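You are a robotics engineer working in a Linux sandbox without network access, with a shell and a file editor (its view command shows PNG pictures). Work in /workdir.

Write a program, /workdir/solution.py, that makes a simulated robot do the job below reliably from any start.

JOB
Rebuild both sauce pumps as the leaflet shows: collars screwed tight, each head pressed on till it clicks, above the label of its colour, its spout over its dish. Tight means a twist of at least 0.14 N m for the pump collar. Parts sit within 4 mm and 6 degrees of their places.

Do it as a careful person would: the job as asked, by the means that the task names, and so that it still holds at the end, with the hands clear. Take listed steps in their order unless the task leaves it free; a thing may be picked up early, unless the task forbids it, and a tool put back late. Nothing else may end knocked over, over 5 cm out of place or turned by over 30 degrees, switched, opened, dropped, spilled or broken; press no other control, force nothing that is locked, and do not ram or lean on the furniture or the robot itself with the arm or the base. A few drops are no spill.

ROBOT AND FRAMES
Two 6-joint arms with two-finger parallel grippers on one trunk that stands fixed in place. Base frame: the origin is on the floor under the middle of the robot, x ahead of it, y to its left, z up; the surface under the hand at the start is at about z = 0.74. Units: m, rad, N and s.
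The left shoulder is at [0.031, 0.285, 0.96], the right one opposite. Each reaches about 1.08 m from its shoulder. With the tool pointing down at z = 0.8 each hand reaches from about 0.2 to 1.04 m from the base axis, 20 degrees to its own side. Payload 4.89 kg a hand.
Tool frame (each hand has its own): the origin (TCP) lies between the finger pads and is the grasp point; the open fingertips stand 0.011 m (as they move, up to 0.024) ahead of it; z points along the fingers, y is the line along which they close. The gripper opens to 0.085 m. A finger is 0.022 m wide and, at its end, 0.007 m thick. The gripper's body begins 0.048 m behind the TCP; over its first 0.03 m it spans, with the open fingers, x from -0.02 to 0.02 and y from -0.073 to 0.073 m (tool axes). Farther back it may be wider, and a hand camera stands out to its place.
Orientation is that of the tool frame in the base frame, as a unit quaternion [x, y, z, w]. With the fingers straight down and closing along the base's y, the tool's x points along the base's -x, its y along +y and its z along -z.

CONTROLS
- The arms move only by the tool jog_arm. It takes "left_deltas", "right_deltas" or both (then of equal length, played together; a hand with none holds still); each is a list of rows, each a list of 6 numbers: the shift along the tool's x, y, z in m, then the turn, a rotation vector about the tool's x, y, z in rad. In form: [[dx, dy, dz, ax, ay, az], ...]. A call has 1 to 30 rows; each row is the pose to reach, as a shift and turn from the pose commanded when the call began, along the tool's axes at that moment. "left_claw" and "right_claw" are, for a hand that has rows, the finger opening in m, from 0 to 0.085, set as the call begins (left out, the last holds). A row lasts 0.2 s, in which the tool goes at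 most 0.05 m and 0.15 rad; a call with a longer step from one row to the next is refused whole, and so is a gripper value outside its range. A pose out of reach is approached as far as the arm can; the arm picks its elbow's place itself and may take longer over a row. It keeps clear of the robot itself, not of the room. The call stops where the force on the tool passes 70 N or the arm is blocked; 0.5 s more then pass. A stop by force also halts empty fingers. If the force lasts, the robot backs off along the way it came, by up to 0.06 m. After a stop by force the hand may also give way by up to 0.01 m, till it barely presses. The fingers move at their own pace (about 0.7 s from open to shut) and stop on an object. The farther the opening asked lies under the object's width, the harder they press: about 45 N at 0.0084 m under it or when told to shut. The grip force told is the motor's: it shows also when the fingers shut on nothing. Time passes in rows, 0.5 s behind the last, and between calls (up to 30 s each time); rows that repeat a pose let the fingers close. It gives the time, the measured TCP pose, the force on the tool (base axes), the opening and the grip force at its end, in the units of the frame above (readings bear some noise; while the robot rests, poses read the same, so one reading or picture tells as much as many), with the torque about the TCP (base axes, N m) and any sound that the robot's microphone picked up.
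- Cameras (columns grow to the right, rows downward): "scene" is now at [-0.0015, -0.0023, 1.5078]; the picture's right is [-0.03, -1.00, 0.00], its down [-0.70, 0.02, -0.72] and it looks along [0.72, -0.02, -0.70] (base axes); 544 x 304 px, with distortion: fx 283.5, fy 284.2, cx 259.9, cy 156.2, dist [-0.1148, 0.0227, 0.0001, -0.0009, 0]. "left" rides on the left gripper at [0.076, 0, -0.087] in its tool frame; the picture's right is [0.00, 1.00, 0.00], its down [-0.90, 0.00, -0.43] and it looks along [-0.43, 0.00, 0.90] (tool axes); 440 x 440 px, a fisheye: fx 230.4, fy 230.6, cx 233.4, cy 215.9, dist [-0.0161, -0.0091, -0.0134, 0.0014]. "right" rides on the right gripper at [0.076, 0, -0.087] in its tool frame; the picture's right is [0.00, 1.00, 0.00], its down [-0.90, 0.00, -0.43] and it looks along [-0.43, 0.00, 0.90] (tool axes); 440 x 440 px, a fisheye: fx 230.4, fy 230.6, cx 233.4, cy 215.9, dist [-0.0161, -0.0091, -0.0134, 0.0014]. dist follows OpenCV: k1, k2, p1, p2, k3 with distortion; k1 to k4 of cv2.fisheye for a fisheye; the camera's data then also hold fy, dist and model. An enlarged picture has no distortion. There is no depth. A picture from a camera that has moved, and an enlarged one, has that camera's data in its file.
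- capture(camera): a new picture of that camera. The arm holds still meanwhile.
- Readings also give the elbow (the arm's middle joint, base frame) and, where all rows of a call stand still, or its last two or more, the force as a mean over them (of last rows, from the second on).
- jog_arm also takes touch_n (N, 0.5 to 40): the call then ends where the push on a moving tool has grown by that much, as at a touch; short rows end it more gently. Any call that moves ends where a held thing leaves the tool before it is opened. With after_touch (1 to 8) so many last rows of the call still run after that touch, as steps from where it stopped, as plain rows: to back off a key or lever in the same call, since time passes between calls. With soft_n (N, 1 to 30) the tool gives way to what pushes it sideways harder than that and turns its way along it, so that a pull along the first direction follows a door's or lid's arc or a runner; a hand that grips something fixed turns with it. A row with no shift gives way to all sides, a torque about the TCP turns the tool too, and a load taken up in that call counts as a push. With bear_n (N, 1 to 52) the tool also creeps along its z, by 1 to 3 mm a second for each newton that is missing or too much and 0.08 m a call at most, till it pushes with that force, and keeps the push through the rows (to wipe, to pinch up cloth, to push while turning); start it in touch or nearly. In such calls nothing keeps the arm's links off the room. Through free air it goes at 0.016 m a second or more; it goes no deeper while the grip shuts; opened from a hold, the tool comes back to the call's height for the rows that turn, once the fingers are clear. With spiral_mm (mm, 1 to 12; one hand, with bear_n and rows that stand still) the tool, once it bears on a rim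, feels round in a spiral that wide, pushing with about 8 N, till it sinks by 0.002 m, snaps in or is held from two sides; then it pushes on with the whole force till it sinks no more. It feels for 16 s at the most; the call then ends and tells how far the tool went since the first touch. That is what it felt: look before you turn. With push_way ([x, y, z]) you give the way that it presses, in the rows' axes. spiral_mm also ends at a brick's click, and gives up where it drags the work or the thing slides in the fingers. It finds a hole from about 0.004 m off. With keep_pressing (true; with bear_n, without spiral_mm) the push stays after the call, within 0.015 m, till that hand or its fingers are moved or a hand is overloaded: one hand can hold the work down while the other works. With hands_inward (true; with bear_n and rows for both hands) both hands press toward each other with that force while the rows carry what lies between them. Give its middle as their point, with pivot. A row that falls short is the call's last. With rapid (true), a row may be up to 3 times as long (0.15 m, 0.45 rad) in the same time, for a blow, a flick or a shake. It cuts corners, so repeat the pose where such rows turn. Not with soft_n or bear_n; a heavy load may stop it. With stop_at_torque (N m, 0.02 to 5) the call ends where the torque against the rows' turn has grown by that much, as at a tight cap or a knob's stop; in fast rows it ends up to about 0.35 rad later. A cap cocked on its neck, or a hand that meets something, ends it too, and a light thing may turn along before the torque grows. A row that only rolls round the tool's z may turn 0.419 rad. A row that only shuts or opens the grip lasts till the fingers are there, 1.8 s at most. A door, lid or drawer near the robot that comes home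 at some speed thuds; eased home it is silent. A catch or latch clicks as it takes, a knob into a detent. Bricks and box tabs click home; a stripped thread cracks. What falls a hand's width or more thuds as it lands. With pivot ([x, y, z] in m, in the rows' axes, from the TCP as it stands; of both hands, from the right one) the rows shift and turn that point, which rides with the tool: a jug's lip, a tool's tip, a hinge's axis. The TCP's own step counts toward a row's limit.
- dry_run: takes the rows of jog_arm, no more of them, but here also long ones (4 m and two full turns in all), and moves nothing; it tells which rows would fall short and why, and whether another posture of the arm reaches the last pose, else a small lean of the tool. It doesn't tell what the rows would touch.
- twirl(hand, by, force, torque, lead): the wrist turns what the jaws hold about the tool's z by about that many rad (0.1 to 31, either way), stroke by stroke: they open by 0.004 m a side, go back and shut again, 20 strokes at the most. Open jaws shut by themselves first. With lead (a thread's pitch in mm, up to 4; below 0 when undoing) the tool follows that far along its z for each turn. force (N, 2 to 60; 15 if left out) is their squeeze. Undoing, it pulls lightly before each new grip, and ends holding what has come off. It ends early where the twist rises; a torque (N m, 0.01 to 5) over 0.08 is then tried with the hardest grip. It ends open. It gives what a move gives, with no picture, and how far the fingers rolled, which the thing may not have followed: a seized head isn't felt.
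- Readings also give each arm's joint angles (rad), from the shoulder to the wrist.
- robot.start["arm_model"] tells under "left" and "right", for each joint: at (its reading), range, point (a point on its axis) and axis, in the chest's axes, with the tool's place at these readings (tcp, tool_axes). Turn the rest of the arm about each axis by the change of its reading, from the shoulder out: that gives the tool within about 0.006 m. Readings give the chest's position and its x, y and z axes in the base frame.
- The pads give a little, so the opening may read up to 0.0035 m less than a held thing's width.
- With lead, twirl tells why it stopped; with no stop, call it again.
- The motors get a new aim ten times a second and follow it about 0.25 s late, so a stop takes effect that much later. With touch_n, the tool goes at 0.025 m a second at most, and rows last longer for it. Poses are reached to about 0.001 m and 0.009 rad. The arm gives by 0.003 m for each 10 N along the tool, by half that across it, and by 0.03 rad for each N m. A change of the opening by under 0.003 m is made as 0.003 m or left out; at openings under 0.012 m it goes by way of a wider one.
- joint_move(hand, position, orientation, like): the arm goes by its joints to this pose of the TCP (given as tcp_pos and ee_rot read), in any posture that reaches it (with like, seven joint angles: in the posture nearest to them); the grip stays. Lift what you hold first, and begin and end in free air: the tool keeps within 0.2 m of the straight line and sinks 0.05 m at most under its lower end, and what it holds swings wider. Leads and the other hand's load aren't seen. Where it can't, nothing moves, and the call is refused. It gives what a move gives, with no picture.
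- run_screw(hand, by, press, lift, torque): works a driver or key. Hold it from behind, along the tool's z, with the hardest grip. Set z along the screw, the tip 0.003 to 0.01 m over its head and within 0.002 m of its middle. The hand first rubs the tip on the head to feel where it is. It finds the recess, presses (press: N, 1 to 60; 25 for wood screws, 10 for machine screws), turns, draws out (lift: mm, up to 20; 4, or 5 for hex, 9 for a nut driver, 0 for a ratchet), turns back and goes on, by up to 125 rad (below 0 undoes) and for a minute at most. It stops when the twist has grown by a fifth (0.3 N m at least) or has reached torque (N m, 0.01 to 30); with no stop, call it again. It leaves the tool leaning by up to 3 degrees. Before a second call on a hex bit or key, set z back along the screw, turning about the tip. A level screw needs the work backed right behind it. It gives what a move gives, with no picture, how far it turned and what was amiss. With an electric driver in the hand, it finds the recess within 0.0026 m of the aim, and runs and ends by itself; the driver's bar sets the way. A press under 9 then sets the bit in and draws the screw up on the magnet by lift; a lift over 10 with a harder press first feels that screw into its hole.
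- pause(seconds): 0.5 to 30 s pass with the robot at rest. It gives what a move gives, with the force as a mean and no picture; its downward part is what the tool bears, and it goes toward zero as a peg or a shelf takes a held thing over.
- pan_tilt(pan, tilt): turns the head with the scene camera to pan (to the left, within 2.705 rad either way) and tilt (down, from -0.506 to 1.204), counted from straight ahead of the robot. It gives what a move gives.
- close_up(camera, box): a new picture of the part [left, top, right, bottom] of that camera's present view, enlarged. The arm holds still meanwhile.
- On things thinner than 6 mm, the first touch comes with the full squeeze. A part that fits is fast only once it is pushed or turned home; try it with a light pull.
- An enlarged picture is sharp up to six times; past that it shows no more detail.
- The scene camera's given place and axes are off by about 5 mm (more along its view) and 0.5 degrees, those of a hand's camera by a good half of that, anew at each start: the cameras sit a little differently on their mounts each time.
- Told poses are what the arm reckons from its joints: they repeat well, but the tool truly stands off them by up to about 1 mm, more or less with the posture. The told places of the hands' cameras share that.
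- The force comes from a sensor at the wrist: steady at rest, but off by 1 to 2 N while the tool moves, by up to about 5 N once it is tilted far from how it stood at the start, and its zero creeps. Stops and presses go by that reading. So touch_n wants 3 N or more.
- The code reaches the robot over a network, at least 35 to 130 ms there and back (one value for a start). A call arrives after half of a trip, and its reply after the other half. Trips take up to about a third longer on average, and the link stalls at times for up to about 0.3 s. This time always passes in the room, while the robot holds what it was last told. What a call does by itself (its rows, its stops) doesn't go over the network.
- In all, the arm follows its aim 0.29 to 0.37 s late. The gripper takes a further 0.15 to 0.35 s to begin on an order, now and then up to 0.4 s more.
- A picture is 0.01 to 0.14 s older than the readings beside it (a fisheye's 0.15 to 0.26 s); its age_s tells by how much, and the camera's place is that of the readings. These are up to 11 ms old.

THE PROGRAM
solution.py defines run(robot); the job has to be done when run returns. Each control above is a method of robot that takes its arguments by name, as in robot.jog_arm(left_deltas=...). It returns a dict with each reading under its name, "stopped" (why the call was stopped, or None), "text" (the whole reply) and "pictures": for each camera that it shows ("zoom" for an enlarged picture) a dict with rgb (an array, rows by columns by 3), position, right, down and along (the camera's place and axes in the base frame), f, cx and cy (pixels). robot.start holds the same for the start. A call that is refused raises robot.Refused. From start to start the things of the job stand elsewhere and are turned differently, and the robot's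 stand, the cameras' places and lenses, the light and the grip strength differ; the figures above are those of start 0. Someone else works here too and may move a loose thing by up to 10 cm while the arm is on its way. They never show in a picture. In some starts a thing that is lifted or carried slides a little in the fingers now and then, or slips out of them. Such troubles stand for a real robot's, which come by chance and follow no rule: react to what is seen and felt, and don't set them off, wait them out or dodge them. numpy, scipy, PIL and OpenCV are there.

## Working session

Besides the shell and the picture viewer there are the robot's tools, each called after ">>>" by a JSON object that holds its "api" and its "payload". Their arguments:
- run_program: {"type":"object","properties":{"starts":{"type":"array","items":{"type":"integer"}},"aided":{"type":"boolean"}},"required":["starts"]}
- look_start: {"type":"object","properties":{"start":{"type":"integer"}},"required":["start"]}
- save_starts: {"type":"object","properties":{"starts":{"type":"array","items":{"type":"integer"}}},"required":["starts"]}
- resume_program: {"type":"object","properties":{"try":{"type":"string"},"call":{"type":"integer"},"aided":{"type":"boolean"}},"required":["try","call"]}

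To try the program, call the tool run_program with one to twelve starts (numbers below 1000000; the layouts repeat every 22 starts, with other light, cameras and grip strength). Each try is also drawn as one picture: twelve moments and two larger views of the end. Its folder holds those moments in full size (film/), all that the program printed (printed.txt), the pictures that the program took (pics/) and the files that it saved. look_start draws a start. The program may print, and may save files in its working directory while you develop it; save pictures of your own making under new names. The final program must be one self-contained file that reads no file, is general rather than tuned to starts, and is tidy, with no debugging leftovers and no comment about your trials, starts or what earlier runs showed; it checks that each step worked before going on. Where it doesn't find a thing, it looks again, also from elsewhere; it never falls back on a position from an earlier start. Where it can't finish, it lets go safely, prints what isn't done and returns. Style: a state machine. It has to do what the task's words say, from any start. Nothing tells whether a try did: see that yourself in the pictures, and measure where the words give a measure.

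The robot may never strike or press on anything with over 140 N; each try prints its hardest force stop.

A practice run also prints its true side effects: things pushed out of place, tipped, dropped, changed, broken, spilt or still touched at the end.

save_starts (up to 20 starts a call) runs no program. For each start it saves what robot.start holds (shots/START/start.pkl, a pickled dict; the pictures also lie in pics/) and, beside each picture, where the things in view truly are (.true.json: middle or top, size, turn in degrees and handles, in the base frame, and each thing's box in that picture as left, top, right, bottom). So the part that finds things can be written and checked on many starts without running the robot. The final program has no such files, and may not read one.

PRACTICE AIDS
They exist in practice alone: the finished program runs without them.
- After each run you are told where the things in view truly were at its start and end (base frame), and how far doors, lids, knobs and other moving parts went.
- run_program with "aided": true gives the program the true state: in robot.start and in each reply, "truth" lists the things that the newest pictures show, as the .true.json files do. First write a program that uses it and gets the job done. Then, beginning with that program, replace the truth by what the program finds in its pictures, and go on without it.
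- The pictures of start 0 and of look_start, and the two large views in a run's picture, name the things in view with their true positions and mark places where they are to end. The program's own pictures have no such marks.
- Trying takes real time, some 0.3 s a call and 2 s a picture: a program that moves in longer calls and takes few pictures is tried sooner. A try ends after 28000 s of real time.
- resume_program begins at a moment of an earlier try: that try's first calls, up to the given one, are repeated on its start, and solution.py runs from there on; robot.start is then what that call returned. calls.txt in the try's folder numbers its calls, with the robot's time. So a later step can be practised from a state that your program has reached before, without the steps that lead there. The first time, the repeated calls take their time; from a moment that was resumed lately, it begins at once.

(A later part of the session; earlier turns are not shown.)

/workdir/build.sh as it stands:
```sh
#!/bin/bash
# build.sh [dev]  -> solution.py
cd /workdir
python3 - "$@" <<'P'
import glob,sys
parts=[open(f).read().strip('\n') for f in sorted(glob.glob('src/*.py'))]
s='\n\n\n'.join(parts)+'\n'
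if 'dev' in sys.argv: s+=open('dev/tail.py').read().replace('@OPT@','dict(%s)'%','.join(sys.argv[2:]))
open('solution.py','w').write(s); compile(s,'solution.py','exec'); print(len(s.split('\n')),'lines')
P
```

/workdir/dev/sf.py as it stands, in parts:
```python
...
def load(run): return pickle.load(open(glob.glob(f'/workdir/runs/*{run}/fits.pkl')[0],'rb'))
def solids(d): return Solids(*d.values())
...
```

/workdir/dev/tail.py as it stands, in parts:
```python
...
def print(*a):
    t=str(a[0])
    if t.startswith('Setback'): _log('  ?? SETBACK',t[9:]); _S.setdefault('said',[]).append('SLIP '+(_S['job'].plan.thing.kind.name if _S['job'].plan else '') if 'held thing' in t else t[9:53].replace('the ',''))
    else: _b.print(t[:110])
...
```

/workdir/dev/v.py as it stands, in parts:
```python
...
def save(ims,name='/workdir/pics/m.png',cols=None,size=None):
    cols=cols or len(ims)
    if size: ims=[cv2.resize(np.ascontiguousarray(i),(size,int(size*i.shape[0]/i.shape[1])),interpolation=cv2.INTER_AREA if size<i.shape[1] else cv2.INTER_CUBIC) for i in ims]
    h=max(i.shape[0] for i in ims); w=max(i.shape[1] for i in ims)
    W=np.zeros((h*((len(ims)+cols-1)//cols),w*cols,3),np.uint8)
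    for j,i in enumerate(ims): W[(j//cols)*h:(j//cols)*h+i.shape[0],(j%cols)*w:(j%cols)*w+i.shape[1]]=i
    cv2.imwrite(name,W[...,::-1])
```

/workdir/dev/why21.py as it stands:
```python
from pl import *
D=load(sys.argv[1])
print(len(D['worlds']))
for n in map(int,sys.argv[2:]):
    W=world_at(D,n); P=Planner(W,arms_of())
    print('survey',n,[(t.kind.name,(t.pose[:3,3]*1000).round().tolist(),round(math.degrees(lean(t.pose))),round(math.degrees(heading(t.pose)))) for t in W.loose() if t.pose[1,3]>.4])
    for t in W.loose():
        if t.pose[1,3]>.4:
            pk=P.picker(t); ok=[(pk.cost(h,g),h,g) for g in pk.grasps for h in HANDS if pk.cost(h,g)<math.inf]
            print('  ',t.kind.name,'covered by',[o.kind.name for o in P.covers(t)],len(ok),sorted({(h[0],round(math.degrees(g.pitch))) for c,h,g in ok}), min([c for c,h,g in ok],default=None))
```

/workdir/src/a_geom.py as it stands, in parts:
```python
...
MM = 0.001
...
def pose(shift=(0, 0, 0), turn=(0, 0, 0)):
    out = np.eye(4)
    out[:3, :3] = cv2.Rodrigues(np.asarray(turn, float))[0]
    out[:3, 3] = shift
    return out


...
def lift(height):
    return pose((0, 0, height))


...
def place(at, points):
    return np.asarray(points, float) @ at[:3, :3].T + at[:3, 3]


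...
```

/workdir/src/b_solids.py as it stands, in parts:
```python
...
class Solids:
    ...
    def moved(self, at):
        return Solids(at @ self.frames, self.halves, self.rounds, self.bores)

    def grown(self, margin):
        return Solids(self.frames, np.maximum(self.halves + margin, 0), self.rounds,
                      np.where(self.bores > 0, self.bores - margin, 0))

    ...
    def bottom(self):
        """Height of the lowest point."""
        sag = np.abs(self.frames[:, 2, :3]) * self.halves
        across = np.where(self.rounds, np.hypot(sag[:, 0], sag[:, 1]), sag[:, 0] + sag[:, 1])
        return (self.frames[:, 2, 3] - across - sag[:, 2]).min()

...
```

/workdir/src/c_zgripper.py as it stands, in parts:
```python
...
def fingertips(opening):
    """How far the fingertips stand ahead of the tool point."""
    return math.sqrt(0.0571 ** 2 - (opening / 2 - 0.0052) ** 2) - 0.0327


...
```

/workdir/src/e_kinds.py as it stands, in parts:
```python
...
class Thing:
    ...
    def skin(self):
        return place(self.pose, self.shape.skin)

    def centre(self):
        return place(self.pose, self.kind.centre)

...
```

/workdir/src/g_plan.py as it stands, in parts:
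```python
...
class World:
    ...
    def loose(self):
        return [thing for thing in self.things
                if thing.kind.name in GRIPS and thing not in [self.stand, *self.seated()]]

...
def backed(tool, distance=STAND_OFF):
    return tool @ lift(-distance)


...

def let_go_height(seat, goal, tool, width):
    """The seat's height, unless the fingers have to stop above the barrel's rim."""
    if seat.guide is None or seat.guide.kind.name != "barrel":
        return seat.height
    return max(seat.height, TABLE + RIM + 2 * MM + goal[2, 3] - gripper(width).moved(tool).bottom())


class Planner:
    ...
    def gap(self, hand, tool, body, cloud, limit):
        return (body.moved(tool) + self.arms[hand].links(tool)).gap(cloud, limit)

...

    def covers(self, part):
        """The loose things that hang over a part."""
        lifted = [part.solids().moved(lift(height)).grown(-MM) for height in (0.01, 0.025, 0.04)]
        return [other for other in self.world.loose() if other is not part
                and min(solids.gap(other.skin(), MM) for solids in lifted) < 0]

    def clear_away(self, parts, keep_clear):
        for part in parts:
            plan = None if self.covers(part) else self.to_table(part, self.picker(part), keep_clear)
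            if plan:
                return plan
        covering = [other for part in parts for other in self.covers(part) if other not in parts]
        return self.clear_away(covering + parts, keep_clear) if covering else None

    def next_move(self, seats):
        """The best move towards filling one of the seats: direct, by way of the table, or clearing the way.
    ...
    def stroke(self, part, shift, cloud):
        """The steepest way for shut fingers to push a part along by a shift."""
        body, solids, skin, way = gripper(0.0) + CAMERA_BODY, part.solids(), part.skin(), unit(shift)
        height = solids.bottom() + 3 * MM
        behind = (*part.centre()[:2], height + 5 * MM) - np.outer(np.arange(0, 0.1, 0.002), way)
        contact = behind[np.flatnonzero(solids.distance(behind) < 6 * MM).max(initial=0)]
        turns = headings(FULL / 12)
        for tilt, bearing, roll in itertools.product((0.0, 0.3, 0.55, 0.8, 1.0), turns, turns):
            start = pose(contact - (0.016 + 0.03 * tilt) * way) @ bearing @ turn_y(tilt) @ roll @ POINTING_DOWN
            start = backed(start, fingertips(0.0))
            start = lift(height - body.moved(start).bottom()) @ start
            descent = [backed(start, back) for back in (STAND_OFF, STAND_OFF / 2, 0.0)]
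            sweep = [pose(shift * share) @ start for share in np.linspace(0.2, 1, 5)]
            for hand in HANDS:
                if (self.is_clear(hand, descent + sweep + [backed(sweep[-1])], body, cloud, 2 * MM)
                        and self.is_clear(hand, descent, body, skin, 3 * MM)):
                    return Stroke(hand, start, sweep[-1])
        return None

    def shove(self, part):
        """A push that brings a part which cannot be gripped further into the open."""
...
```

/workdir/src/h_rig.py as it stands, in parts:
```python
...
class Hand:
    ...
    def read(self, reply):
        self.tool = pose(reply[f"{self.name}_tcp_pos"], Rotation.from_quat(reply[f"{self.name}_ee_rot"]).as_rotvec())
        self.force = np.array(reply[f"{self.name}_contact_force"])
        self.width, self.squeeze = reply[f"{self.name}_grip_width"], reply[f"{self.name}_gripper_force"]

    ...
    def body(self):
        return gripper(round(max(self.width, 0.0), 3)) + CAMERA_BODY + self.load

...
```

```bash
cd /workdir && sed -n 1,90p src/c_shapes.py | grep -n -i -A14 "def head\|HEAD" | head -60; ls runs/028_start21/pics | head -5; ls runs/028_start21/pics | wc -l; cat src/b_solids.py | sed -n 1,130p
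```

```text
26:def head_shape(colour):
27-    return Shape([KNOB, bar((0, -11, 21.5), (0, -98, 21.5), 4), bar((0, -98, 21.5), (0, -100, 6), 4)],
28-                 [circle(17.35, 43.5, 40, 2.5), circle(20, 31.3, 40), sides(20, (32, 43), 4), sides(11, (1, 24), 6),
29-                  circle(11, 0, 16), circle(7.3, 0, 16), line((0, -14, 21.5), (0, -92, 21.5), 20, 3.95)],
30-                 **{colour: [circle(16, 37, 12)], "spot": [SPOUT]})
31-
32-
33-def coil_shape(phase):
34-    """The spring's wire, for close views. Its closed end turns are sampled more densely."""
35-    turns = np.concatenate([np.arange(0, 1, 1 / 30), np.arange(1, 8, 1 / 10), np.arange(8, 9, 1 / 30)])
36-    angles, z = turns * 2 * math.pi + phase, np.interp(turns, (0, 1, 8, 9), (1, 3, 47, 49))
37-    x, y = 10.15 * np.cos(angles), 10.15 * np.sin(angles)
38-    return Shape([tube(9, (3, 47))],
39-                 [edge(np.column_stack([x, y, z]), np.column_stack([-y, x, np.gradient(z, angles)]), 0.97)])
40-
--
71:CREAM_HEAD, RED_HEAD = head_shape("light"), head_shape("red")
72-LEAFLET = Shape([box((-210, 210), (0, 3), (3, 297)).moved(turn_x(-0.47)), box((-210, 210), (137, 195), (0, 265))],
73-                [line((-210, 0, 2), (210, 0, 2), 40)] + [line((x, 0, 2), (x, 60, 120), 8) for x in (-210, 210)],
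74-                spacing=12 * MM, light=[line((-30, y, 2 * y), (x, y, 2 * y), 4) for y in (3, 40) for x in (210, -210)],
75-                blue=[line((-210, -8, 0), (210, -8, 0), 7)] + [line((x, 0, 0), (x, 30, 0), 5) for x in (-222, 222)])
76-STAND = Shape([box((-112, 112), (-31, -22), (0, 105)), box((-112, 112), (94, 103), (0, 105)),
77-               box((-112, -102), (-22, 94), (0, 105)), box((102, 112), (-22, 94), (0, 105)),
78-               box((-10, 10), (-22, 94), (0, 105)), box((-112, 112), (-103, 94), (0, 12)),
79-               tube(29.5, (12, 15), 26, (-56, -66.5)), tube(29.5, (12, 15), 26, (56, -66.5))],
80-              [oblong((-112, 112), (-31, 103), 104.7, 20), oblong((-102, -10), (-22, 94), 104.7, 12),
81-               oblong((10, 102), (-22, 94), 104.7, 12), line((-112, -103, 11.5), (112, -103, 11.5), 20),
82-               line((-112, -103, 11.5), (-112, -31, 11.5), 10), line((112, -103, 11.5), (112, -31, 11.5), 10)]
83-              + [circle(radius, 14.5, 24, at=(x, -66.5)) for x in (-56, 56) for radius in (26.5, 29.5)],
84-              spacing=6 * MM,
85-              light=[line((0, 0, 105), (0, 90, 105), 5), oblong((-107, 107), (-26.5, 98.5), 105, 5),
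000_left.json
000_left.png
000_right.json
000_right.png
000_scene.json
756
# ---------------------------------------------------------------------------------------------
# Solids and shapes
# ---------------------------------------------------------------------------------------------

class Solids:
    """Boxes and cylinders, each with an optional bore along its own z."""

    def __init__(self, frames, halves, rounds, bores):
        self.frames = np.asarray(frames, float).reshape(-1, 4, 4)
        self.halves = np.asarray(halves, float).reshape(-1, 3)
        self.rounds = np.asarray(rounds, bool)
        self.bores = np.asarray(bores, float)

    def __add__(self, other):
        return Solids(*(np.concatenate(pair) for pair in zip(vars(self).values(), vars(other).values())))

    def moved(self, at):
        return Solids(at @ self.frames, self.halves, self.rounds, self.bores)

    def grown(self, margin):
        return Solids(self.frames, np.maximum(self.halves + margin, 0), self.rounds,
                      np.where(self.bores > 0, self.bores - margin, 0))

    def _inside(self, points):
        return (points[None] - self.frames[:, None, :3, 3]) @ self.frames[:, :3, :3]

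    def distance(self, points):
        """Signed distance of each point from the nearest solid, with the bores taken as filled."""
        inside = self._inside(points)
        over = np.abs(inside) - self.halves[:, None]
        over[self.rounds, :, 0] = length(inside[self.rounds, :, :2]) - self.halves[self.rounds, :1]
        over[self.rounds, :, 1] = -1.0
        return (length(np.maximum(over, 0)) + np.minimum(over.max(axis=2), 0)).min(axis=0, initial=1.0)

    def gap(self, points, limit):
        """The least distance from the points, or the limit if none comes nearer."""
        centre = self.frames[:, :3, 3]
        extent = (np.abs(self.frames[:, :3, :3]) * self.halves[:, None]).sum(axis=2) + limit
        for axis in (2, 1, 0):
            values = points[:, axis]
            points = points[(values > (centre - extent)[:, axis].min()) & (values < (centre + extent)[:, axis].max())]
        near = (np.abs(points - centre[:, None]) < extent[:, None]).all(axis=2)
        which = near.any(axis=1)
        close = Solids(self.frames[which], self.halves[which], self.rounds[which], self.bores[which])
        return close.distance(points[near.any(axis=0)]).min(initial=limit)

    def bottom(self):
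        """Height of the lowest point."""
        sag = np.abs(self.frames[:, 2, :3]) * self.halves
        across = np.where(self.rounds, np.hypot(sag[:, 0], sag[:, 1]), sag[:, 0] + sag[:, 1])
        return (self.frames[:, 2, 3] - across - sag[:, 2]).min()

    def hide(self, eye, points):
        """Which of the points cannot be seen from the eye."""
        start = self._inside(points)
        way = self._inside(eye[None]) - start + 1e-9
        half = self.halves[:, None]
        ends = np.stack([(-half - start) / way, (half - start) / way])
        enter, leave = ends.min(axis=0).max(axis=2), ends.max(axis=0).min(axis=2)
        rate = (way[..., :2] ** 2).sum(axis=2)
        middle = -(start[..., :2] * way[..., :2]).sum(axis=2) / rate
        miss = (start[..., :2] ** 2).sum(axis=2) / rate - middle ** 2
        outer = np.where(self.rounds[:, None], np.sqrt(np.maximum(half[..., 0] ** 2 / rate - miss, 0)), np.inf)
        inner = np.sqrt(np.maximum(self.bores[:, None] ** 2 / rate - miss, 0))
        enter = np.maximum(np.maximum(enter, middle - outer), 0)
        leave = np.minimum(np.minimum(leave, middle + outer), 1)
        return ((enter < leave) & ((enter < middle - inner) | (leave > middle + inner))).any(axis=0)

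    def skin(self, spacing=4 * MM):
        """Points spread over the outer surfaces."""
        out = []
        for at, half, is_round in zip(self.frames, self.halves, self.rounds):
            axes = [np.linspace(-1, 1, 2 + int(2 * h / spacing)) for h in half]
            grid = np.stack(np.meshgrid(*axes), axis=-1).reshape(-1, 3)
            grid = grid[np.abs(grid).max(axis=1) == 1]
            if is_round:
                grid[:, :2] = unit(grid[:, :2]) * np.abs(grid[:, :2]).max(axis=1, keepdims=True)
            out.append(place(at, grid * half))
        return np.concatenate(out)


NOTHING = Solids([], [], [], [])


def box(x, y, z, bore=0.0):
    """A box over three ranges, in millimetres like all dimensions of shapes."""
    spans = np.array([x, y, z], float) * MM
    return Solids(pose(spans.mean(axis=1)), np.ptp(spans, axis=1) / 2, [False], [bore * MM])


def tube(radius, z, bore=0.0, at=(0, 0)):
    half = np.array([radius, radius, abs(z[1] - z[0]) / 2])
    return Solids(pose(np.array([*at, sum(z) / 2]) * MM), half * MM, [True], [bore * MM])


def bar(start, end, radius):
    way = np.subtract(end, start).astype(float)
    return tube(radius, (0, length(way))).moved(pose(np.multiply(start, MM)) @ between(UP, way))


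def edge(points, tangents, wire):
    """Rows of point, tangent and wire radius. A wire shows as a contour on either side."""
    sides = (wire, -wire) if wire else (0.0,)
    return np.concatenate([np.column_stack([points * MM, unit(tangents), np.full(len(points), side * MM)])
                           for side in sides])


def line(start, end, count, wire=0.0):
    way = np.subtract(end, start).astype(float)
    return edge(start + way * ((np.arange(count) + 0.5) / count)[:, None], np.tile(way, (count, 1)), wire)


def oblong(x, y, z, count):
    corners = [(x[0], y[0], z), (x[1], y[0], z), (x[1], y[1], z), (x[0], y[1], z)]
    return np.concatenate([line(corners[i - 1], corners[i], count) for i in range(4)])


def circle(radius, z, count, wire=0.0, at=(0, 0)):
    angles = (np.arange(count) + 0.5) * 2 * math.pi / count
    cos, sin = np.cos(angles), np.sin(angles)
    return edge(np.column_stack([at[0] + radius * cos, at[1] + radius * sin, np.full(count, z)]),
                np.column_stack([-sin, cos, np.zeros(count)]), wire)


def globe(radius, z, count):
    """A sphere's contour, as wires through its middle in directions that spread evenly."""
    rise, angles = (np.arange(count) + 0.5) / count * 0.6, np.arange(count) * math.pi * (3 - math.sqrt(5))
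    flat = np.sqrt(1 - rise ** 2)
    return edge(np.tile((0.0, 0.0, z), (count, 1)),
                np.column_stack([flat * np.cos(angles), flat * np.sin(angles), rise]), radius)
```

>>> {"api": "look_start", "payload": {"start": 21}}

```text
time_s: 0.0
left_tcp_pos: [0.6037, 0.2978, 1.1204]
left_ee_rot: [0.001, 1.0, 0.0, 0.0]
left_contact_force: [0.0, 0.0, 0.0]
left_wrist_torque: [0.0, 0.0, 0.0]
left_grip_width: 0.0853
left_gripper_force: 0.1
left_joint angles: [-0.023, 0.115, 0.0, 1.504, 1.621, 1.571, -0.023]
left_elbow: [0.1089, 0.414, 1.3819]
right_tcp_pos: [0.6557, -0.1583, 1.0417]
right_ee_rot: [0.001, 1.0, 0.0, 0.0]
right_contact_force: [0.0, 0.0, 0.0]
right_wrist_torque: [0.0, 0.0, 0.0]
right_grip_width: 0.0853
right_gripper_force: 0.1
right_joint angles: [0.206, 0.365, 0.0, 1.393, 1.758, 1.571, 0.208]
right_elbow: [0.207, -0.382, 1.3571]
chest position: [-0.0, -0.0001, 0.9599]
chest axes: [[1.0, -0.0004, 0.0], [0.0004, 1.0, 0.0], [0.0, 0.0, 1.0]]
head pan, tilt: [0.075, 0.763]
pictures: runs/029_start21/pics/000_scene.png, runs/029_start21/pics/000_right.png, runs/029_start21/pics/000_left.png
```

```bash
cd /workdir && python3 - <<'E'
import json,glob,numpy as np,cv2
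from PIL import Image
fs=sorted(glob.glob('runs/028_start21/pics/*.json'))
P=np.array([1.010,0.54,0.755]); out=[]
for f in fs:
    d=json.load(open(f))
    if 'position' not in d or 'true' in f: continue
    if d.get('model') and 'fish' in str(d.get('model')): continue
    p=np.array(d['position']); v=P-p
    z=v@np.array(d['along'])
    if z<=0: continue
    u=d['cx']+d['f']*(v@np.array(d['right']))/z; w=d['cy']+d['f']*(v@np.array(d['down']))/z
    im=Image.open(f[:-5]+'.png'); 
    if 40<u<im.width-40 and 40<w<im.height-40: out.append((d['f']/z,f,u,w))
out.sort(reverse=True)
for o in out[:12]: print(o)
sel=[out[0],out[1],out[len(out)//3],out[len(out)//2]]
W=Image.new('RGB',(1000,1000))
for i,(s,f,u,w) in enumerate(sel):
    r=s*0.1
    W.paste(Image.open(f[:-5]+'.png').crop((u-r,w-r,u+r,w+r)).resize((500,500),Image.BICUBIC),(i%2*500,i//2*500))
W.save('pics/m.png')
E
```

```text
(np.float64(6934.005495030157), 'runs/028_start21/pics/786_zoom.json', np.float64(398.7841428707841), np.float64(243.68934894918115))
(np.float64(5364.308618687819), 'runs/028_start21/pics/788_zoom.json', np.float64(177.69203947527294), np.float64(378.39254380702624))
(np.float64(2644.756445710333), 'runs/028_start21/pics/772_zoom.json', np.float64(161.39929574524604), np.float64(189.93266598024633))
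(np.float64(1526.939789822536), 'runs/028_start21/pics/308_zoom.json', np.float64(242.44338488085145), np.float64(334.2789469550047))
(np.float64(1042.8763729526424), 'runs/028_start21/pics/721_zoom.json', np.float64(313.9404622566725), np.float64(256.4278045683096))
(np.float64(1039.2287132442743), 'runs/028_start21/pics/724_zoom.json', np.float64(127.14254587144998), np.float64(257.41926751373245))
(np.float64(1034.636839550737), 'runs/028_start21/pics/610_zoom.json', np.float64(359.295884042456), np.float64(259.5350936412009))
(np.float64(1033.689545141469), 'runs/028_start21/pics/105_zoom.json', np.float64(270.03052375929445), np.float64(260.1589119994253))
(np.float64(1032.4188767020019), 'runs/028_start21/pics/613_zoom.json', np.float64(173.87508846682107), np.float64(260.03875860942753))
(np.float64(1031.3436520264472), 'runs/028_start21/pics/108_zoom.json', np.float64(83.17458352676587), np.float64(261.7634471551618))
(np.float64(1022.0969224033828), 'runs/028_start21/pics/423_zoom.json', np.float64(362.79484743116666), np.float64(266.8508171170564))
(np.float64(1021.357834113005), 'runs/028_start21/pics/426_zoom.json', np.float64(179.44250486998047), np.float64(266.8069124939883))
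```

View /workdir/pics/m.png

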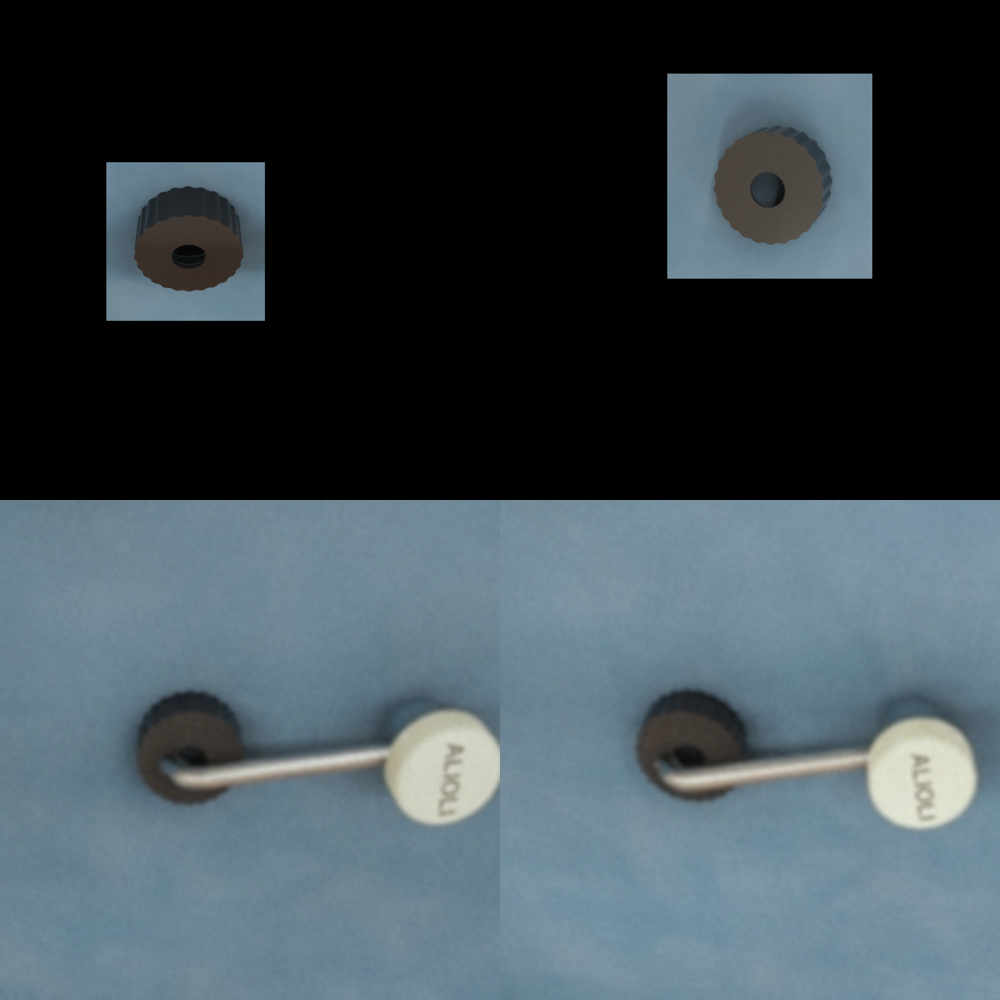

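```bash
cd /workdir && cp -r src bak/src11 && python3 - <<'E'
p='src/g_plan.py'; s=open(p).read()
old=s[s.index("    def covers(self, part):"):s.index("    def clear_away(")]
new='''    def covers(self, part):
        """The loose things that hang over a part. Of two that seem to hang over each other, the higher one does."""
        return [other for other in self.world.loose() if other is not part and hangs_over(other, part)
                and (other.centre()[2] > part.centre()[2] or not hangs_over(part, other))]

'''
s=s.replace(old,new)
s=s.replace('''def let_go_height(''','''def hangs_over(other, part):
    return any(part.solids().moved(lift(height)).grown(-MM).gap(other.skin(), MM) < 0 for height in (0.01, 0.025, 0.04))


def let_go_height(''')
old='''            start = backed(start, fingertips(0.0))
            start = lift(height - body.moved(start).bottom()) @ start
'''
new='''            rise = height - body.moved(backed(start, fingertips(0.0))).bottom()
            if start[2, 3] + rise > height + 12 * MM:
                continue
            start = lift(rise) @ backed(start, fingertips(0.0))
'''
assert old in s
s=s.replace(old,new)
s=s.replace('"""The steepest way for shut fingers to push a part along by a shift."""','"""The steepest way for the tips of shut fingers to push a part along by a shift."""')
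open(p,'w').write(s)
E
./build.sh dev && cd dev && cat >> why21.py <<'E'
    op=[s for s in W.seats if s.kind.name=='collar'][1:]
    t0=time.time(); p=P.next_move(op); print('  next:',p and (p.thing.kind.name,p.hand,math.degrees(p.grasp.pitch),p.seat and str(p.seat),p.goal[:3,3],p.cost),time.time()-t0)
    for t in W.loose():
        if t.kind.name=='collar' and t.pose[1,3]>.4:
            t0=time.time(); s=P.shove(t); print('  shove',s and (s.hand,place(s.start,np.array([0,0,fingertips(0.)])).round(3),place(s.end,np.array([0,0,fingertips(0.)])).round(3),s.start[:3,2].round(2)),time.time()-t0)
E
OMP_NUM_THREADS=1 timeout 550 python3 why21.py 028_start21 3 5 12; head -12 sf.py
```

```text
2384 lines
15
survey 3 [('cream head', [1005.0, 608.0, 741.0], 1, 10), ('collar', [1012.0, 514.0, 740.0], 0, 0)]
   cream head covered by [] 650 [('l', -50), ('l', -40), ('l', -30), ('l', -20), ('l', 20), ('l', 30), ('l', 40), ('l', 50), ('l', 60)] 0.5929982994293405
   collar covered by ['cream head'] 50 [('l', -40), ('l', -30), ('l', -20), ('l', -10), ('l', 10), ('l', 20), ('l', 30), ('l', 40), ('l', 50)] 1.5394752224081696
  next: ('cream head', 'left', -20.05352282957881, None, array([ 0.71, -0.  ,  0.74]), np.float64(0.5968587429495965)) 0.21923422813415527
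  shove ('left', array([1.03, 0.45, 0.75]), array([1.02, 0.5 , 0.75]), array([ 0.62,  0.36, -0.7 ])) 20.365540504455566
survey 5 [('cream head', [1004.0, 607.0, 741.0], 2, 9), ('collar', [1012.0, 513.0, 741.0], 0, 0)]
   cream head covered by [] 709 [('l', -50), ('l', -40), ('l', -30), ('l', -20), ('l', -10), ('l', 10), ('l', 20), ('l', 30), ('l', 40), ('l', 50), ('l', 60)] 0.6045130672249679
   collar covered by ['cream head'] 50 [('l', -40), ('l', -30), ('l', -20), ('l', -10), ('l', 10), ('l', 20), ('l', 30), ('l', 40), ('l', 50)] 1.5693697093645933
  next: ('cream head', 'left', -9.740282517223996, None, array([ 0.71, -0.  ,  0.74]), np.float64(0.667224756564844)) 0.21630311012268066
  shove ('left', array([1.03, 0.45, 0.75]), array([1.02, 0.5 , 0.75]), array([ 0.62,  0.36, -0.7 ])) 20.09982967376709
survey 12 [('cream head', [1004.0, 608.0, 740.0], 2, 2), ('collar', [1011.0, 513.0, 740.0], 0, 0)]
   cream head covered by [] 752 [('l', -50), ('l', -40), ('l', -30), ('l', -20), ('l', -10), ('l', 10), ('l', 20), ('l', 30), ('l', 40), ('l', 50), ('l', 60)] 0.6027662727948649
   collar covered by ['cream head'] 43 [('l', -40), ('l', -30), ('l', -20), ('l', -10), ('l', 10), ('l', 20), ('l', 30), ('l', 40), ('l', 50)] 1.7077004821164485
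  next: ('cream head', 'left', -9.740282517223996, None, array([ 0.71, -0.  ,  0.74]), np.float64(0.7120897146877612)) 0.2007122039794922
  shove None 39.992289304733276
"""sf.py RUN fit-numbers...: draws fits (guess red, result green)"""
from lib import *
import glob
SHAPES={n:k.shape for n,k in KINDS.items()}; SHAPES['pads']=OPEN_PADS
def load(run): return pickle.load(open(glob.glob(f'/workdir/runs/*{run}/fits.pkl')[0],'rb'))
def solids(d): return Solids(*d.values())
def mkview(D,v):
    w=View(dict(rgb=cv2.imdecode(D['pics'][v['num']],1),f=v['f'],cx=v['centre'][0]+.5,cy=v['centre'][1]+.5),v['camera'],solids(v['blockers'])); w.num=v['num']; return w
if __name__=='__main__':
    ims=[]; raw='raw' in sys.argv
    for a in sys.argv[1:]:
        if a=='raw': continue
```

```bash
cd /workdir && ./build.sh && awk 'length>120' solution.py && python3 -m pyflakes solution.py 2>&1 | head; md5sum solution.py; cp solution.py bak/solution_v2.py
```

```text
2260 lines
python3.13: No module named pyflakes
0dcbb682521c8fb7610d9504fa627234  solution.py
```

>>> {"api": "run_program", "payload": {"starts": [87,109,131,24,31,33,64,86]}}

```text
start 87: the program ran to its end; ended at 1075 s after 482 calls; force stops 0; side effects: none; picture: runs/030_start87/film.png
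truly, at the start (base frame, m): twin pump stand middle [0.902, 0.14, 0.792], turned -99.0 degrees; pump lid middle [0.732, 0.379, 0.753], turned -71.0 degrees; pump barrel middle [0.739, 0.491, 0.809], turned 41.0 degrees; valve ball middle [0.74, 0.15, 0.748], turned -55.0 degrees; pump spring middle [0.917, 0.373, 0.765], turned 179.0 degrees; pump piston middle [0.605, 0.315, 0.784], turned 163.0 degrees; drip dish middle [0.614, 0.232, 0.748], turned 36.0 degrees; pump lid middle [0.891, -0.079, 0.753], turned -171.0 degrees; pump barrel middle [0.627, -0.26, 0.801], turned 161.0 degrees; valve ball middle [0.781, -0.304, 0.748], turned 54.0 degrees; pump spring middle [0.659, -0.318, 0.765], turned 126.0 degrees; pump piston middle [0.627, -0.099, 0.785], turned -111.0 degrees; drip dish middle [0.722, 0.082, 0.748], turned 28.0 degrees; pump collar middle [1.011, 0.514, 0.748], turned 165.0 degrees; cream pump head middle [1.007, 0.564, 0.769], turned 5.0 degrees; pump collar middle [0.681, -0.038, 0.748], turned 27.0 degrees
truly, at the end (base frame, m): twin pump stand middle [0.848, 0.17, 0.792], turned -99.0 degrees; pump lid middle [0.893, 0.219, 0.851], turned -100.0 degrees; pump barrel middle [0.893, 0.22, 0.822], turned -11.0 degrees; pump spring middle [0.874, 0.11, 0.81], turned 150.0 degrees; pump piston middle [0.894, 0.219, 0.879], turned 151.0 degrees; drip dish middle [0.774, 0.126, 0.76], turned 58.0 degrees; pump lid middle [0.875, 0.109, 0.851], turned 80.0 degrees; pump barrel middle [0.875, 0.11, 0.822], turned -101.0 degrees; valve ball middle [0.876, 0.109, 0.775], turned 111.0 degrees; pump piston middle [0.875, 0.11, 0.879], turned -68.0 degrees; drip dish middle [0.791, 0.234, 0.76], turned 20.0 degrees; pump collar middle [0.875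, 0.11, 0.879], turned -12.0 degrees; cream pump head middle [0.852, 0.226, 0.933], turned -99.0 degrees; pump collar middle [0.893, 0.22, 0.879], turned -176.0 degrees; red pump head middle [0.834, 0.116, 0.933], turned -98.0 degrees
Setback: the left arm fell short of its goal.
Setback: the left arm fell short of its goal.
Setback: the collar is not where it was.
Both pumps are rebuilt.

start 109: the program ran to its end; ended at 1044 s after 456 calls; force stops 0; side effects: none; picture: runs/030_start109/film.png
truly, at the start (base frame, m): twin pump stand middle [0.902, 0.14, 0.792], turned -99.0 degrees; pump lid middle [0.732, 0.379, 0.753], turned -71.0 degrees; pump barrel middle [0.739, 0.491, 0.809], turned 41.0 degrees; valve ball middle [0.74, 0.15, 0.748], turned -55.0 degrees; pump spring middle [0.917, 0.373, 0.765], turned 179.0 degrees; pump piston middle [0.605, 0.315, 0.784], turned 163.0 degrees; drip dish middle [0.614, 0.232, 0.748], turned 36.0 degrees; pump lid middle [0.891, -0.079, 0.753], turned -171.0 degrees; pump barrel middle [0.627, -0.26, 0.801], turned 161.0 degrees; valve ball middle [0.781, -0.304, 0.748], turned 54.0 degrees; pump spring middle [0.659, -0.318, 0.765], turned 126.0 degrees; pump piston middle [0.627, -0.099, 0.785], turned -111.0 degrees; drip dish middle [0.722, 0.082, 0.748], turned 28.0 degrees; pump collar middle [1.011, 0.514, 0.748], turned 165.0 degrees; cream pump head middle [1.007, 0.564, 0.769], turned 5.0 degrees; pump collar middle [0.681, -0.038, 0.748], turned 27.0 degrees
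truly, at the end (base frame, m): twin pump stand middle [0.842, 0.171, 0.792], turned -99.0 degrees; pump lid middle [0.887, 0.22, 0.851], turned -100.0 degrees; pump barrel middle [0.887, 0.221, 0.822], turned -13.0 degrees; pump spring middle [0.887, 0.22, 0.81], turned -179.0 degrees; pump piston middle [0.887, 0.22, 0.879], turned 151.0 degrees; drip dish middle [0.786, 0.236, 0.76], turned -5.0 degrees; pump lid middle [0.869, 0.109, 0.851], turned 80.0 degrees; pump barrel middle [0.868, 0.11, 0.822], turned -101.0 degrees; valve ball middle [0.868, 0.111, 0.775], turned 54.0 degrees; pump piston middle [0.868, 0.111, 0.879], turned -91.0 degrees; drip dish middle [0.768, 0.126, 0.76], turned 5.0 degrees; pump collar middle [0.868, 0.11, 0.879], turned 5.0 degrees; cream pump head middle [0.846, 0.227, 0.932], turned -99.0 degrees; pump collar middle [0.887, 0.221, 0.879], turned -91.0 degrees; red pump head middle [0.827, 0.118, 0.933], turned -100.0 degrees
Setback: the right arm was stopped: stopped in row 19 (right hand): the held thing left the tool; the commanded pose is now the measured one.
Both pumps are rebuilt.

start 131: the program ran to its end; ended at 1151 s after 525 calls; force stops 0; side effects: none; picture: runs/030_start131/film.png
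truly, at the start (base frame, m): twin pump stand middle [0.902, 0.14, 0.792], turned -99.0 degrees; pump lid middle [0.732, 0.38, 0.753], turned -71.0 degrees; pump barrel middle [0.739, 0.492, 0.809], turned 41.0 degrees; valve ball middle [0.74, 0.151, 0.748], turned -55.0 degrees; pump spring middle [0.917, 0.374, 0.765], turned 179.0 degrees; pump piston middle [0.604, 0.315, 0.784], turned 163.0 degrees; drip dish middle [0.614, 0.232, 0.748], turned 36.0 degrees; pump lid middle [0.891, -0.079, 0.753], turned -171.0 degrees; pump barrel middle [0.627, -0.26, 0.801], turned 161.0 degrees; valve ball middle [0.781, -0.304, 0.748], turned 54.0 degrees; pump spring middle [0.66, -0.317, 0.765], turned 126.0 degrees; pump piston middle [0.627, -0.099, 0.785], turned -111.0 degrees; drip dish middle [0.722, 0.083, 0.748], turned 28.0 degrees; pump collar middle [1.011, 0.514, 0.748], turned 165.0 degrees; cream pump head middle [1.007, 0.564, 0.769], turned 5.0 degrees; pump collar middle [0.681, -0.037, 0.748], turned 27.0 degrees
truly, at the end (base frame, m): twin pump stand middle [0.847, 0.169, 0.792], turned -99.0 degrees; pump lid middle [0.892, 0.218, 0.851], turned -101.0 degrees; pump barrel middle [0.893, 0.218, 0.822], turned -102.0 degrees; pump spring middle [0.892, 0.218, 0.81], turned 109.0 degrees; pump piston middle [0.875, 0.107, 0.879], turned 166.0 degrees; drip dish middle [0.791, 0.235, 0.76], turned -5.0 degrees; pump lid middle [0.874, 0.108, 0.851], turned 79.0 degrees; pump barrel middle [0.874, 0.107, 0.822], turned -102.0 degrees; valve ball middle [0.874, 0.107, 0.775], turned 159.0 degrees; pump piston middle [0.892, 0.218, 0.879], turned -94.0 degrees; drip dish middle [0.773, 0.125, 0.76], turned 23.0 degrees; pump collar middle [0.874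, 0.107, 0.879], turned -42.0 degrees; cream pump head middle [0.851, 0.225, 0.932], turned -99.0 degrees; pump collar middle [0.893, 0.218, 0.879], turned 164.0 degrees; red pump head middle [0.833, 0.114, 0.932], turned -100.0 degrees
Setback: the barrel does not go down.
Setback: the barrel does not go down.
Both pumps are rebuilt.

start 24: the program ran to its end; ended at 1101 s after 494 calls; force stops 0; side effects: none; picture: runs/030_start24/film.png
truly, at the start (base frame, m): twin pump stand middle [0.878, 0.039, 0.792], turned 85.0 degrees; pump lid middle [0.849, 0.256, 0.753], turned -89.0 degrees; pump barrel middle [1.018, 0.355, 0.801], turned -37.0 degrees; valve ball middle [0.679, 0.186, 0.748], turned -158.0 degrees; pump spring middle [0.674, 0.312, 0.751], turned 149.0 degrees; pump piston middle [1.01, 0.198, 0.784], turned 115.0 degrees; drip dish middle [0.697, 0.132, 0.748], turned -4.0 degrees; pump lid middle [0.936, -0.188, 0.753], turned 31.0 degrees; pump barrel middle [0.898, -0.423, 0.801], turned -17.0 degrees; valve ball middle [0.74, -0.157, 0.748], turned 72.0 degrees; pump spring middle [0.631, -0.177, 0.765], turned 73.0 degrees; pump piston middle [0.972, -0.328, 0.785], turned 91.0 degrees; drip dish middle [0.811, -0.151, 0.748], turned 178.0 degrees; pump collar middle [0.672, 0.259, 0.748], turned -151.0 degrees; cream pump head middle [0.738, 0.511, 0.763], turned 120.0 degrees; pump collar middle [0.651, -0.041, 0.748], turned -131.0 degrees
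truly, at the end (base frame, m): twin pump stand middle [0.793, 0.085, 0.792], turned 83.0 degrees; pump lid middle [0.751, 0.033, 0.851], turned 82.0 degrees; pump barrel middle [0.764, 0.144, 0.822], turned -7.0 degrees; pump spring middle [0.764, 0.144, 0.81], turned -47.0 degrees; pump piston middle [0.764, 0.144, 0.879], turned 107.0 degrees; drip dish middle [0.865, 0.132, 0.76], turned -24.0 degrees; pump lid middle [0.764, 0.145, 0.851], turned 82.0 degrees; pump barrel middle [0.751, 0.034, 0.822], turned -96.0 degrees; valve ball middle [0.752, 0.034, 0.775], turned 79.0 degrees; pump spring middle [0.75, 0.034, 0.81], turned 57.0 degrees; pump piston middle [0.751, 0.034, 0.879], turned 117.0 degrees; drip dish middle [0.853, 0.022, 0.76], turned 157.0 degrees; pump collar middle [0.751, 0.034, 0.879], turned -38.0 degrees; cream pump head middle [0.792, 0.029, 0.933], turned 83.0 degrees; pump collar middle [0.764, 0.144, 0.879], turned -33.0 degrees; red pump head middle [0.805, 0.139, 0.934], turned 83.0 degrees
Setback: the stand is not where it was.
Setback: the left arm was stopped: stopped in row 4 (left hand): the held thing left the tool; the commanded pose is now the measured one.
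Both pumps are rebuilt.

start 31: the program ran to its end; ended at 781 s after 303 calls; force stops 0; side effects: none; picture: runs/030_start31/film.png
truly, at the start (base frame, m): twin pump stand middle [0.82, 0.14, 0.792], turned 90.0 degrees; pump lid middle [0.754, 0.361, 0.753], turned 58.0 degrees; pump barrel middle [0.759, 0.519, 0.809], turned 81.0 degrees; pump spring middle [0.644, 0.517, 0.765], turned 56.0 degrees; pump piston middle [0.672, 0.622, 0.784], turned -135.0 degrees; drip dish middle [0.729, -0.046, 0.748], turned -104.0 degrees; pump lid middle [0.845, -0.072, 0.753], turned 97.0 degrees; pump barrel middle [0.983, -0.132, 0.801], turned 57.0 degrees; valve ball middle [0.824, -0.327, 0.748], turned 41.0 degrees; pump spring middle [0.973, 0.069, 0.765], turned -159.0 degrees; pump piston middle [0.795, -0.197, 0.792], turned 95.0 degrees; drip dish middle [0.635, 0.029, 0.748], turned -125.0 degrees; pump collar middle [0.622, 0.359, 0.748], turned -3.0 degrees; cream pump head middle [0.865, 0.656, 0.763], turned -137.0 degrees; pump collar middle [0.799, -0.349, 0.748], turned 177.0 degrees; red pump head middle [0.681, -0.172, 0.771], turned -25.0 degrees
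truly, at the end (base frame, m): twin pump stand middle [0.82, 0.14, 0.792], turned 90.0 degrees; pump lid middle [0.784, 0.084, 0.851], turned 89.0 degrees; pump barrel middle [0.784, 0.084, 0.822], turned -1.0 degrees; pump spring middle [0.784, 0.084, 0.81], turned 56.0 degrees; pump piston middle [0.784, 0.084, 0.879], turned -149.0 degrees; drip dish middle [0.886, 0.085, 0.76], turned -149.0 degrees; pump lid middle [0.783, 0.196, 0.851], turned -91.0 degrees; pump barrel middle [0.783, 0.196, 0.822], turned 88.0 degrees; valve ball middle [0.784, 0.085, 0.775], turned 26.0 degrees; pump piston middle [0.783, 0.197, 0.879], turned 138.0 degrees; drip dish middle [0.885, 0.196, 0.76], turned -125.0 degrees; pump collar middle [0.784, 0.084, 0.879], turned 161.0 degrees; cream pump head middle [0.826, 0.083, 0.933], turned 90.0 degrees; pump collar middle [0.783, 0.196, 0.879], turned 40.0 degrees; red pump head middle [0.825, 0.197, 0.933], turned 90.0 degrees
Both pumps are rebuilt.

start 33: the program ran to its end; ended at 898 s after 359 calls; force stops 0; side effects: none; picture: runs/030_start33/film.png
truly, at the start (base frame, m): twin pump stand middle [0.833, -0.1, 0.792], turned -90.0 degrees; pump lid middle [0.924, 0.098, 0.753], turned 82.0 degrees; pump barrel middle [1.032, 0.205, 0.801], turned -54.0 degrees; valve ball middle [0.974, 0.259, 0.748], turned 145.0 degrees; pump spring middle [0.944, 0.311, 0.765], turned -15.0 degrees; pump piston middle [0.723, 0.15, 0.784], turned 150.0 degrees; drip dish middle [0.654, 0.016, 0.748], turned 141.0 degrees; pump lid middle [0.822, -0.296, 0.753], turned -82.0 degrees; pump barrel middle [0.675, -0.376, 0.801], turned 88.0 degrees; valve ball middle [0.721, -0.29, 0.748], turned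 -60.0 degrees; pump spring middle [0.882, -0.544, 0.751], turned -173.0 degrees; pump piston middle [0.618, -0.384, 0.785], turned 164.0 degrees; drip dish middle [0.636, 0.115, 0.748], turned -4.0 degrees; pump collar middle [0.741, 0.356, 0.748], turned -72.0 degrees; cream pump head middle [0.746, 0.357, 0.766], turned 155.0 degrees; pump collar middle [0.664, -0.313, 0.748], turned -59.0 degrees
truly, at the end (base frame, m): twin pump stand middle [0.805, -0.111, 0.792], turned -89.0 degrees; pump lid middle [0.842, -0.166, 0.851], turned 90.0 degrees; pump barrel middle [0.842, -0.053, 0.822], turned 0.0 degrees; pump spring middle [0.843, -0.053, 0.81], turned -29.0 degrees; pump piston middle [0.842, -0.166, 0.879], turned 164.0 degrees; drip dish middle [0.739, -0.167, 0.76], turned 111.0 degrees; pump lid middle [0.841, -0.054, 0.851], turned -90.0 degrees; pump barrel middle [0.842, -0.166, 0.822], turned 90.0 degrees; valve ball middle [0.841, -0.053, 0.775], turned -43.0 degrees; pump spring middle [0.842, -0.166, 0.81], turned 83.0 degrees; pump piston middle [0.841, -0.053, 0.879], turned -168.0 degrees; drip dish middle [0.738, -0.056, 0.76], turned -169.0 degrees; pump collar middle [0.842, -0.053, 0.879], turned 33.0 degrees; cream pump head middle [0.798, -0.055, 0.931], turned -88.0 degrees; pump collar middle [0.842, -0.166, 0.879], turned 135.0 degrees; red pump head middle [0.799, -0.167, 0.932], turned -89.0 degrees
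Both pumps are rebuilt.

start 64: the program ran to its end; ended at 868 s after 370 calls; force stops 0; side effects: none; picture: runs/030_start64/film.png
truly, at the start (base frame, m): twin pump stand middle [0.841, -0.062, 0.792], turned 85.0 degrees; pump lid middle [0.826, 0.169, 0.753], turned 104.0 degrees; pump barrel middle [0.65, 0.247, 0.801], turned 114.0 degrees; valve ball middle [0.792, 0.295, 0.756], turned -157.0 degrees; pump spring middle [0.679, 0.035, 0.765], turned -84.0 degrees; pump piston middle [0.799, 0.401, 0.784], turned -75.0 degrees; drip dish middle [0.661, -0.059, 0.748], turned 164.0 degrees; pump lid middle [0.829, -0.283, 0.753], turned -98.0 degrees; pump barrel middle [0.697, -0.276, 0.801], turned -122.0 degrees; pump spring middle [0.671, -0.168, 0.765], turned -158.0 degrees; pump piston middle [0.95, -0.301, 0.785], turned 158.0 degrees; drip dish middle [0.601, -0.239, 0.748], turned 123.0 degrees; pump collar middle [0.67, 0.379, 0.748], turned 146.0 degrees; cream pump head middle [0.952, 0.195, 0.763], turned 14.0 degrees; pump collar middle [0.626, -0.347, 0.748], turned 65.0 degrees; red pump head middle [0.68, -0.42, 0.765], turned 102.0 degrees
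truly, at the end (base frame, m): twin pump stand middle [0.802, -0.123, 0.792], turned 85.0 degrees; pump lid middle [0.771, -0.064, 0.851], turned -96.0 degrees; pump barrel middle [0.771, -0.064, 0.822], turned 84.0 degrees; pump spring middle [0.77, -0.063, 0.81], turned -134.0 degrees; pump piston middle [0.771, -0.064, 0.879], turned -113.0 degrees; drip dish middle [0.873, -0.074, 0.76], turned 159.0 degrees; pump lid middle [0.76, -0.175, 0.851], turned -96.0 degrees; pump barrel middle [0.76, -0.176, 0.822], turned 173.0 degrees; pump spring middle [0.759, -0.177, 0.81], turned -162.0 degrees; pump piston middle [0.759, -0.176, 0.88], turned 164.0 degrees; drip dish middle [0.862, -0.185, 0.76], turned 117.0 degrees; pump collar middle [0.771, -0.064, 0.879], turned -69.0 degrees; cream pump head middle [0.803, -0.18, 0.932], turned 84.0 degrees; pump collar middle [0.76, -0.176, 0.879], turned -168.0 degrees; red pump head middle [0.812, -0.068, 0.934], turned 84.0 degrees
Both pumps are rebuilt.

start 86: the program ran to its end; ended at 865 s after 363 calls; force stops 0; side effects: none; picture: runs/030_start86/film.png
truly, at the start (base frame, m): twin pump stand middle [0.841, -0.062, 0.792], turned 85.0 degrees; pump lid middle [0.826, 0.168, 0.753], turned 103.0 degrees; pump barrel middle [0.65, 0.246, 0.801], turned 114.0 degrees; valve ball middle [0.792, 0.295, 0.756], turned -157.0 degrees; pump spring middle [0.679, 0.034, 0.765], turned -84.0 degrees; pump piston middle [0.799, 0.401, 0.784], turned -75.0 degrees; drip dish middle [0.661, -0.059, 0.748], turned 164.0 degrees; pump lid middle [0.829, -0.283, 0.753], turned -98.0 degrees; pump barrel middle [0.697, -0.277, 0.801], turned -122.0 degrees; valve ball middle [0.848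, -0.541, 0.748], turned 122.0 degrees; pump spring middle [0.671, -0.168, 0.765], turned -158.0 degrees; pump piston middle [0.95, -0.301, 0.785], turned 158.0 degrees; drip dish middle [0.601, -0.239, 0.748], turned 123.0 degrees; pump collar middle [0.67, 0.379, 0.748], turned 146.0 degrees; cream pump head middle [0.952, 0.195, 0.763], turned 14.0 degrees; pump collar middle [0.626, -0.348, 0.748], turned 65.0 degrees
truly, at the end (base frame, m): twin pump stand middle [0.801, -0.123, 0.792], turned 84.0 degrees; pump lid middle [0.77, -0.064, 0.851], turned -97.0 degrees; pump barrel middle [0.77, -0.064, 0.822], turned 85.0 degrees; valve ball middle [0.769, -0.064, 0.775], turned -101.0 degrees; pump spring middle [0.77, -0.062, 0.81], turned -71.0 degrees; pump piston middle [0.77, -0.064, 0.879], turned -110.0 degrees; drip dish middle [0.873, -0.074, 0.76], turned 159.0 degrees; pump lid middle [0.759, -0.175, 0.851], turned -97.0 degrees; pump barrel middle [0.759, -0.175, 0.822], turned 172.0 degrees; valve ball middle [0.759, -0.175, 0.775], turned 145.0 degrees; pump spring middle [0.759, -0.175, 0.81], turned 155.0 degrees; pump piston middle [0.759, -0.175, 0.879], turned 166.0 degrees; drip dish middle [0.862, -0.185, 0.76], turned 117.0 degrees; pump collar middle [0.77, -0.064, 0.879], turned 21.0 degrees; cream pump head middle [0.802, -0.179, 0.931], turned 85.0 degrees; pump collar middle [0.759, -0.175, 0.879], turned 162.0 degrees
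Both pumps are rebuilt.
```

```bash
cd /workdir && ls runs/030_start87; cat dev/endcheck.py; cat dev/bores.py | head -50
```

```text
calls.txt
film
film.png
pics
printed.txt
solution.py
"""endcheck.py FILE: lines 'start | S x y yaw | L x y z yaw ...' (mm, deg) -> worst offsets from the seats"""
import sys,math,numpy as np
SEAT={'D':(-66.5,760,0),'L':(36,851,180),'B':(36,822,90),'V':(36,775,0),'Z':(36,810,0),'P':(36,879,0),'C':(36,879,0),'R':(-6,933,360),'A':(-6,933,360)}
for line in open(sys.argv[1]):
    name,*items=line.split('|'); _,sx,sy,sa=items[0].split(); sx,sy,sa=float(sx),float(sy),float(sa); c,s=math.cos(math.radians(sa)),math.sin(math.radians(sa))
    worst=(0,'');turn=(0,'');sides={}
    for it in items[1:]:
        k,x,y,z,*a=it.split(); dx,dy=float(x)-sx,float(y)-sy; u,v=c*dx+s*dy,-s*dx+c*dy
        side={'R':1,'A':-1}.get(k,1 if u>0 else -1); sides.setdefault(k,[]).append(side)
        worst=max(worst,(math.dist((u,v,float(z)),(56*side,*SEAT[k][:2])),k))
        if SEAT[k][2]: p=SEAT[k][2]; turn=max(turn,(abs((float(a[0])-sa+p/2)%p-p/2),k))
    print(name,'worst offset %.1f mm (%s), worst turn %.0f deg (%s)'%(*worst,*turn),'doubled!' if any(len(set(v))<len(v) for v in sides.values()) else '','listed',''.join(k*len(v) for k,v in sides.items()))
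"""bores.py GLOB...: the program's own views straight down the barrels, and its last view of the red head"""
import glob,cv2,json,sys,numpy as np
rows=[]
for d in sorted([d for g in sys.argv[1:] for d in glob.glob('/workdir/runs/'+g)],key=lambda d:int(d.split('start')[1])):
    ims=[]; red=np.zeros((130,130,3),np.uint8)
    for j in sorted(glob.glob(d+'/pics/*zoom.json')):
        c=json.load(open(j)); im=cv2.imread(j[:-4]+'png')
        ray=np.array(c['along'])+np.array(c['right'])*(220-c['cx'])/c['f']+np.array(c['down'])*(220-c['cy'])/c['f']
        if abs(c['position'][2]-1.013)<.03 and c['f']>900 and np.hypot(*ray[:2])<.06*-ray[2]:
            ims.append(cv2.resize(im[70:370,70:370],(130,130),interpolation=cv2.INTER_AREA))
        b,g,r=im.astype(int).transpose(2,0,1)
        if ((r>2*g)&(r>120))[40:400,40:400].mean()>.03: red=cv2.resize(im,(130,130),interpolation=cv2.INTER_AREA)
    n=len(ims); ims=(ims+[np.zeros((130,130,3),np.uint8)]*4)[:4]; r=np.hstack(ims+[red]); cv2.putText(r,'%s (%d)'%(d.split('start')[1],n),(2,14),0,.5,(0,255,255),2); rows.append(r)
rows+=[rows[0]*0]*(-len(rows)%2)
cv2.imwrite('/workdir/pics/m.png',np.vstack([np.hstack(rows[i:i+2]) for i in range(0,len(rows),2)]))
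```

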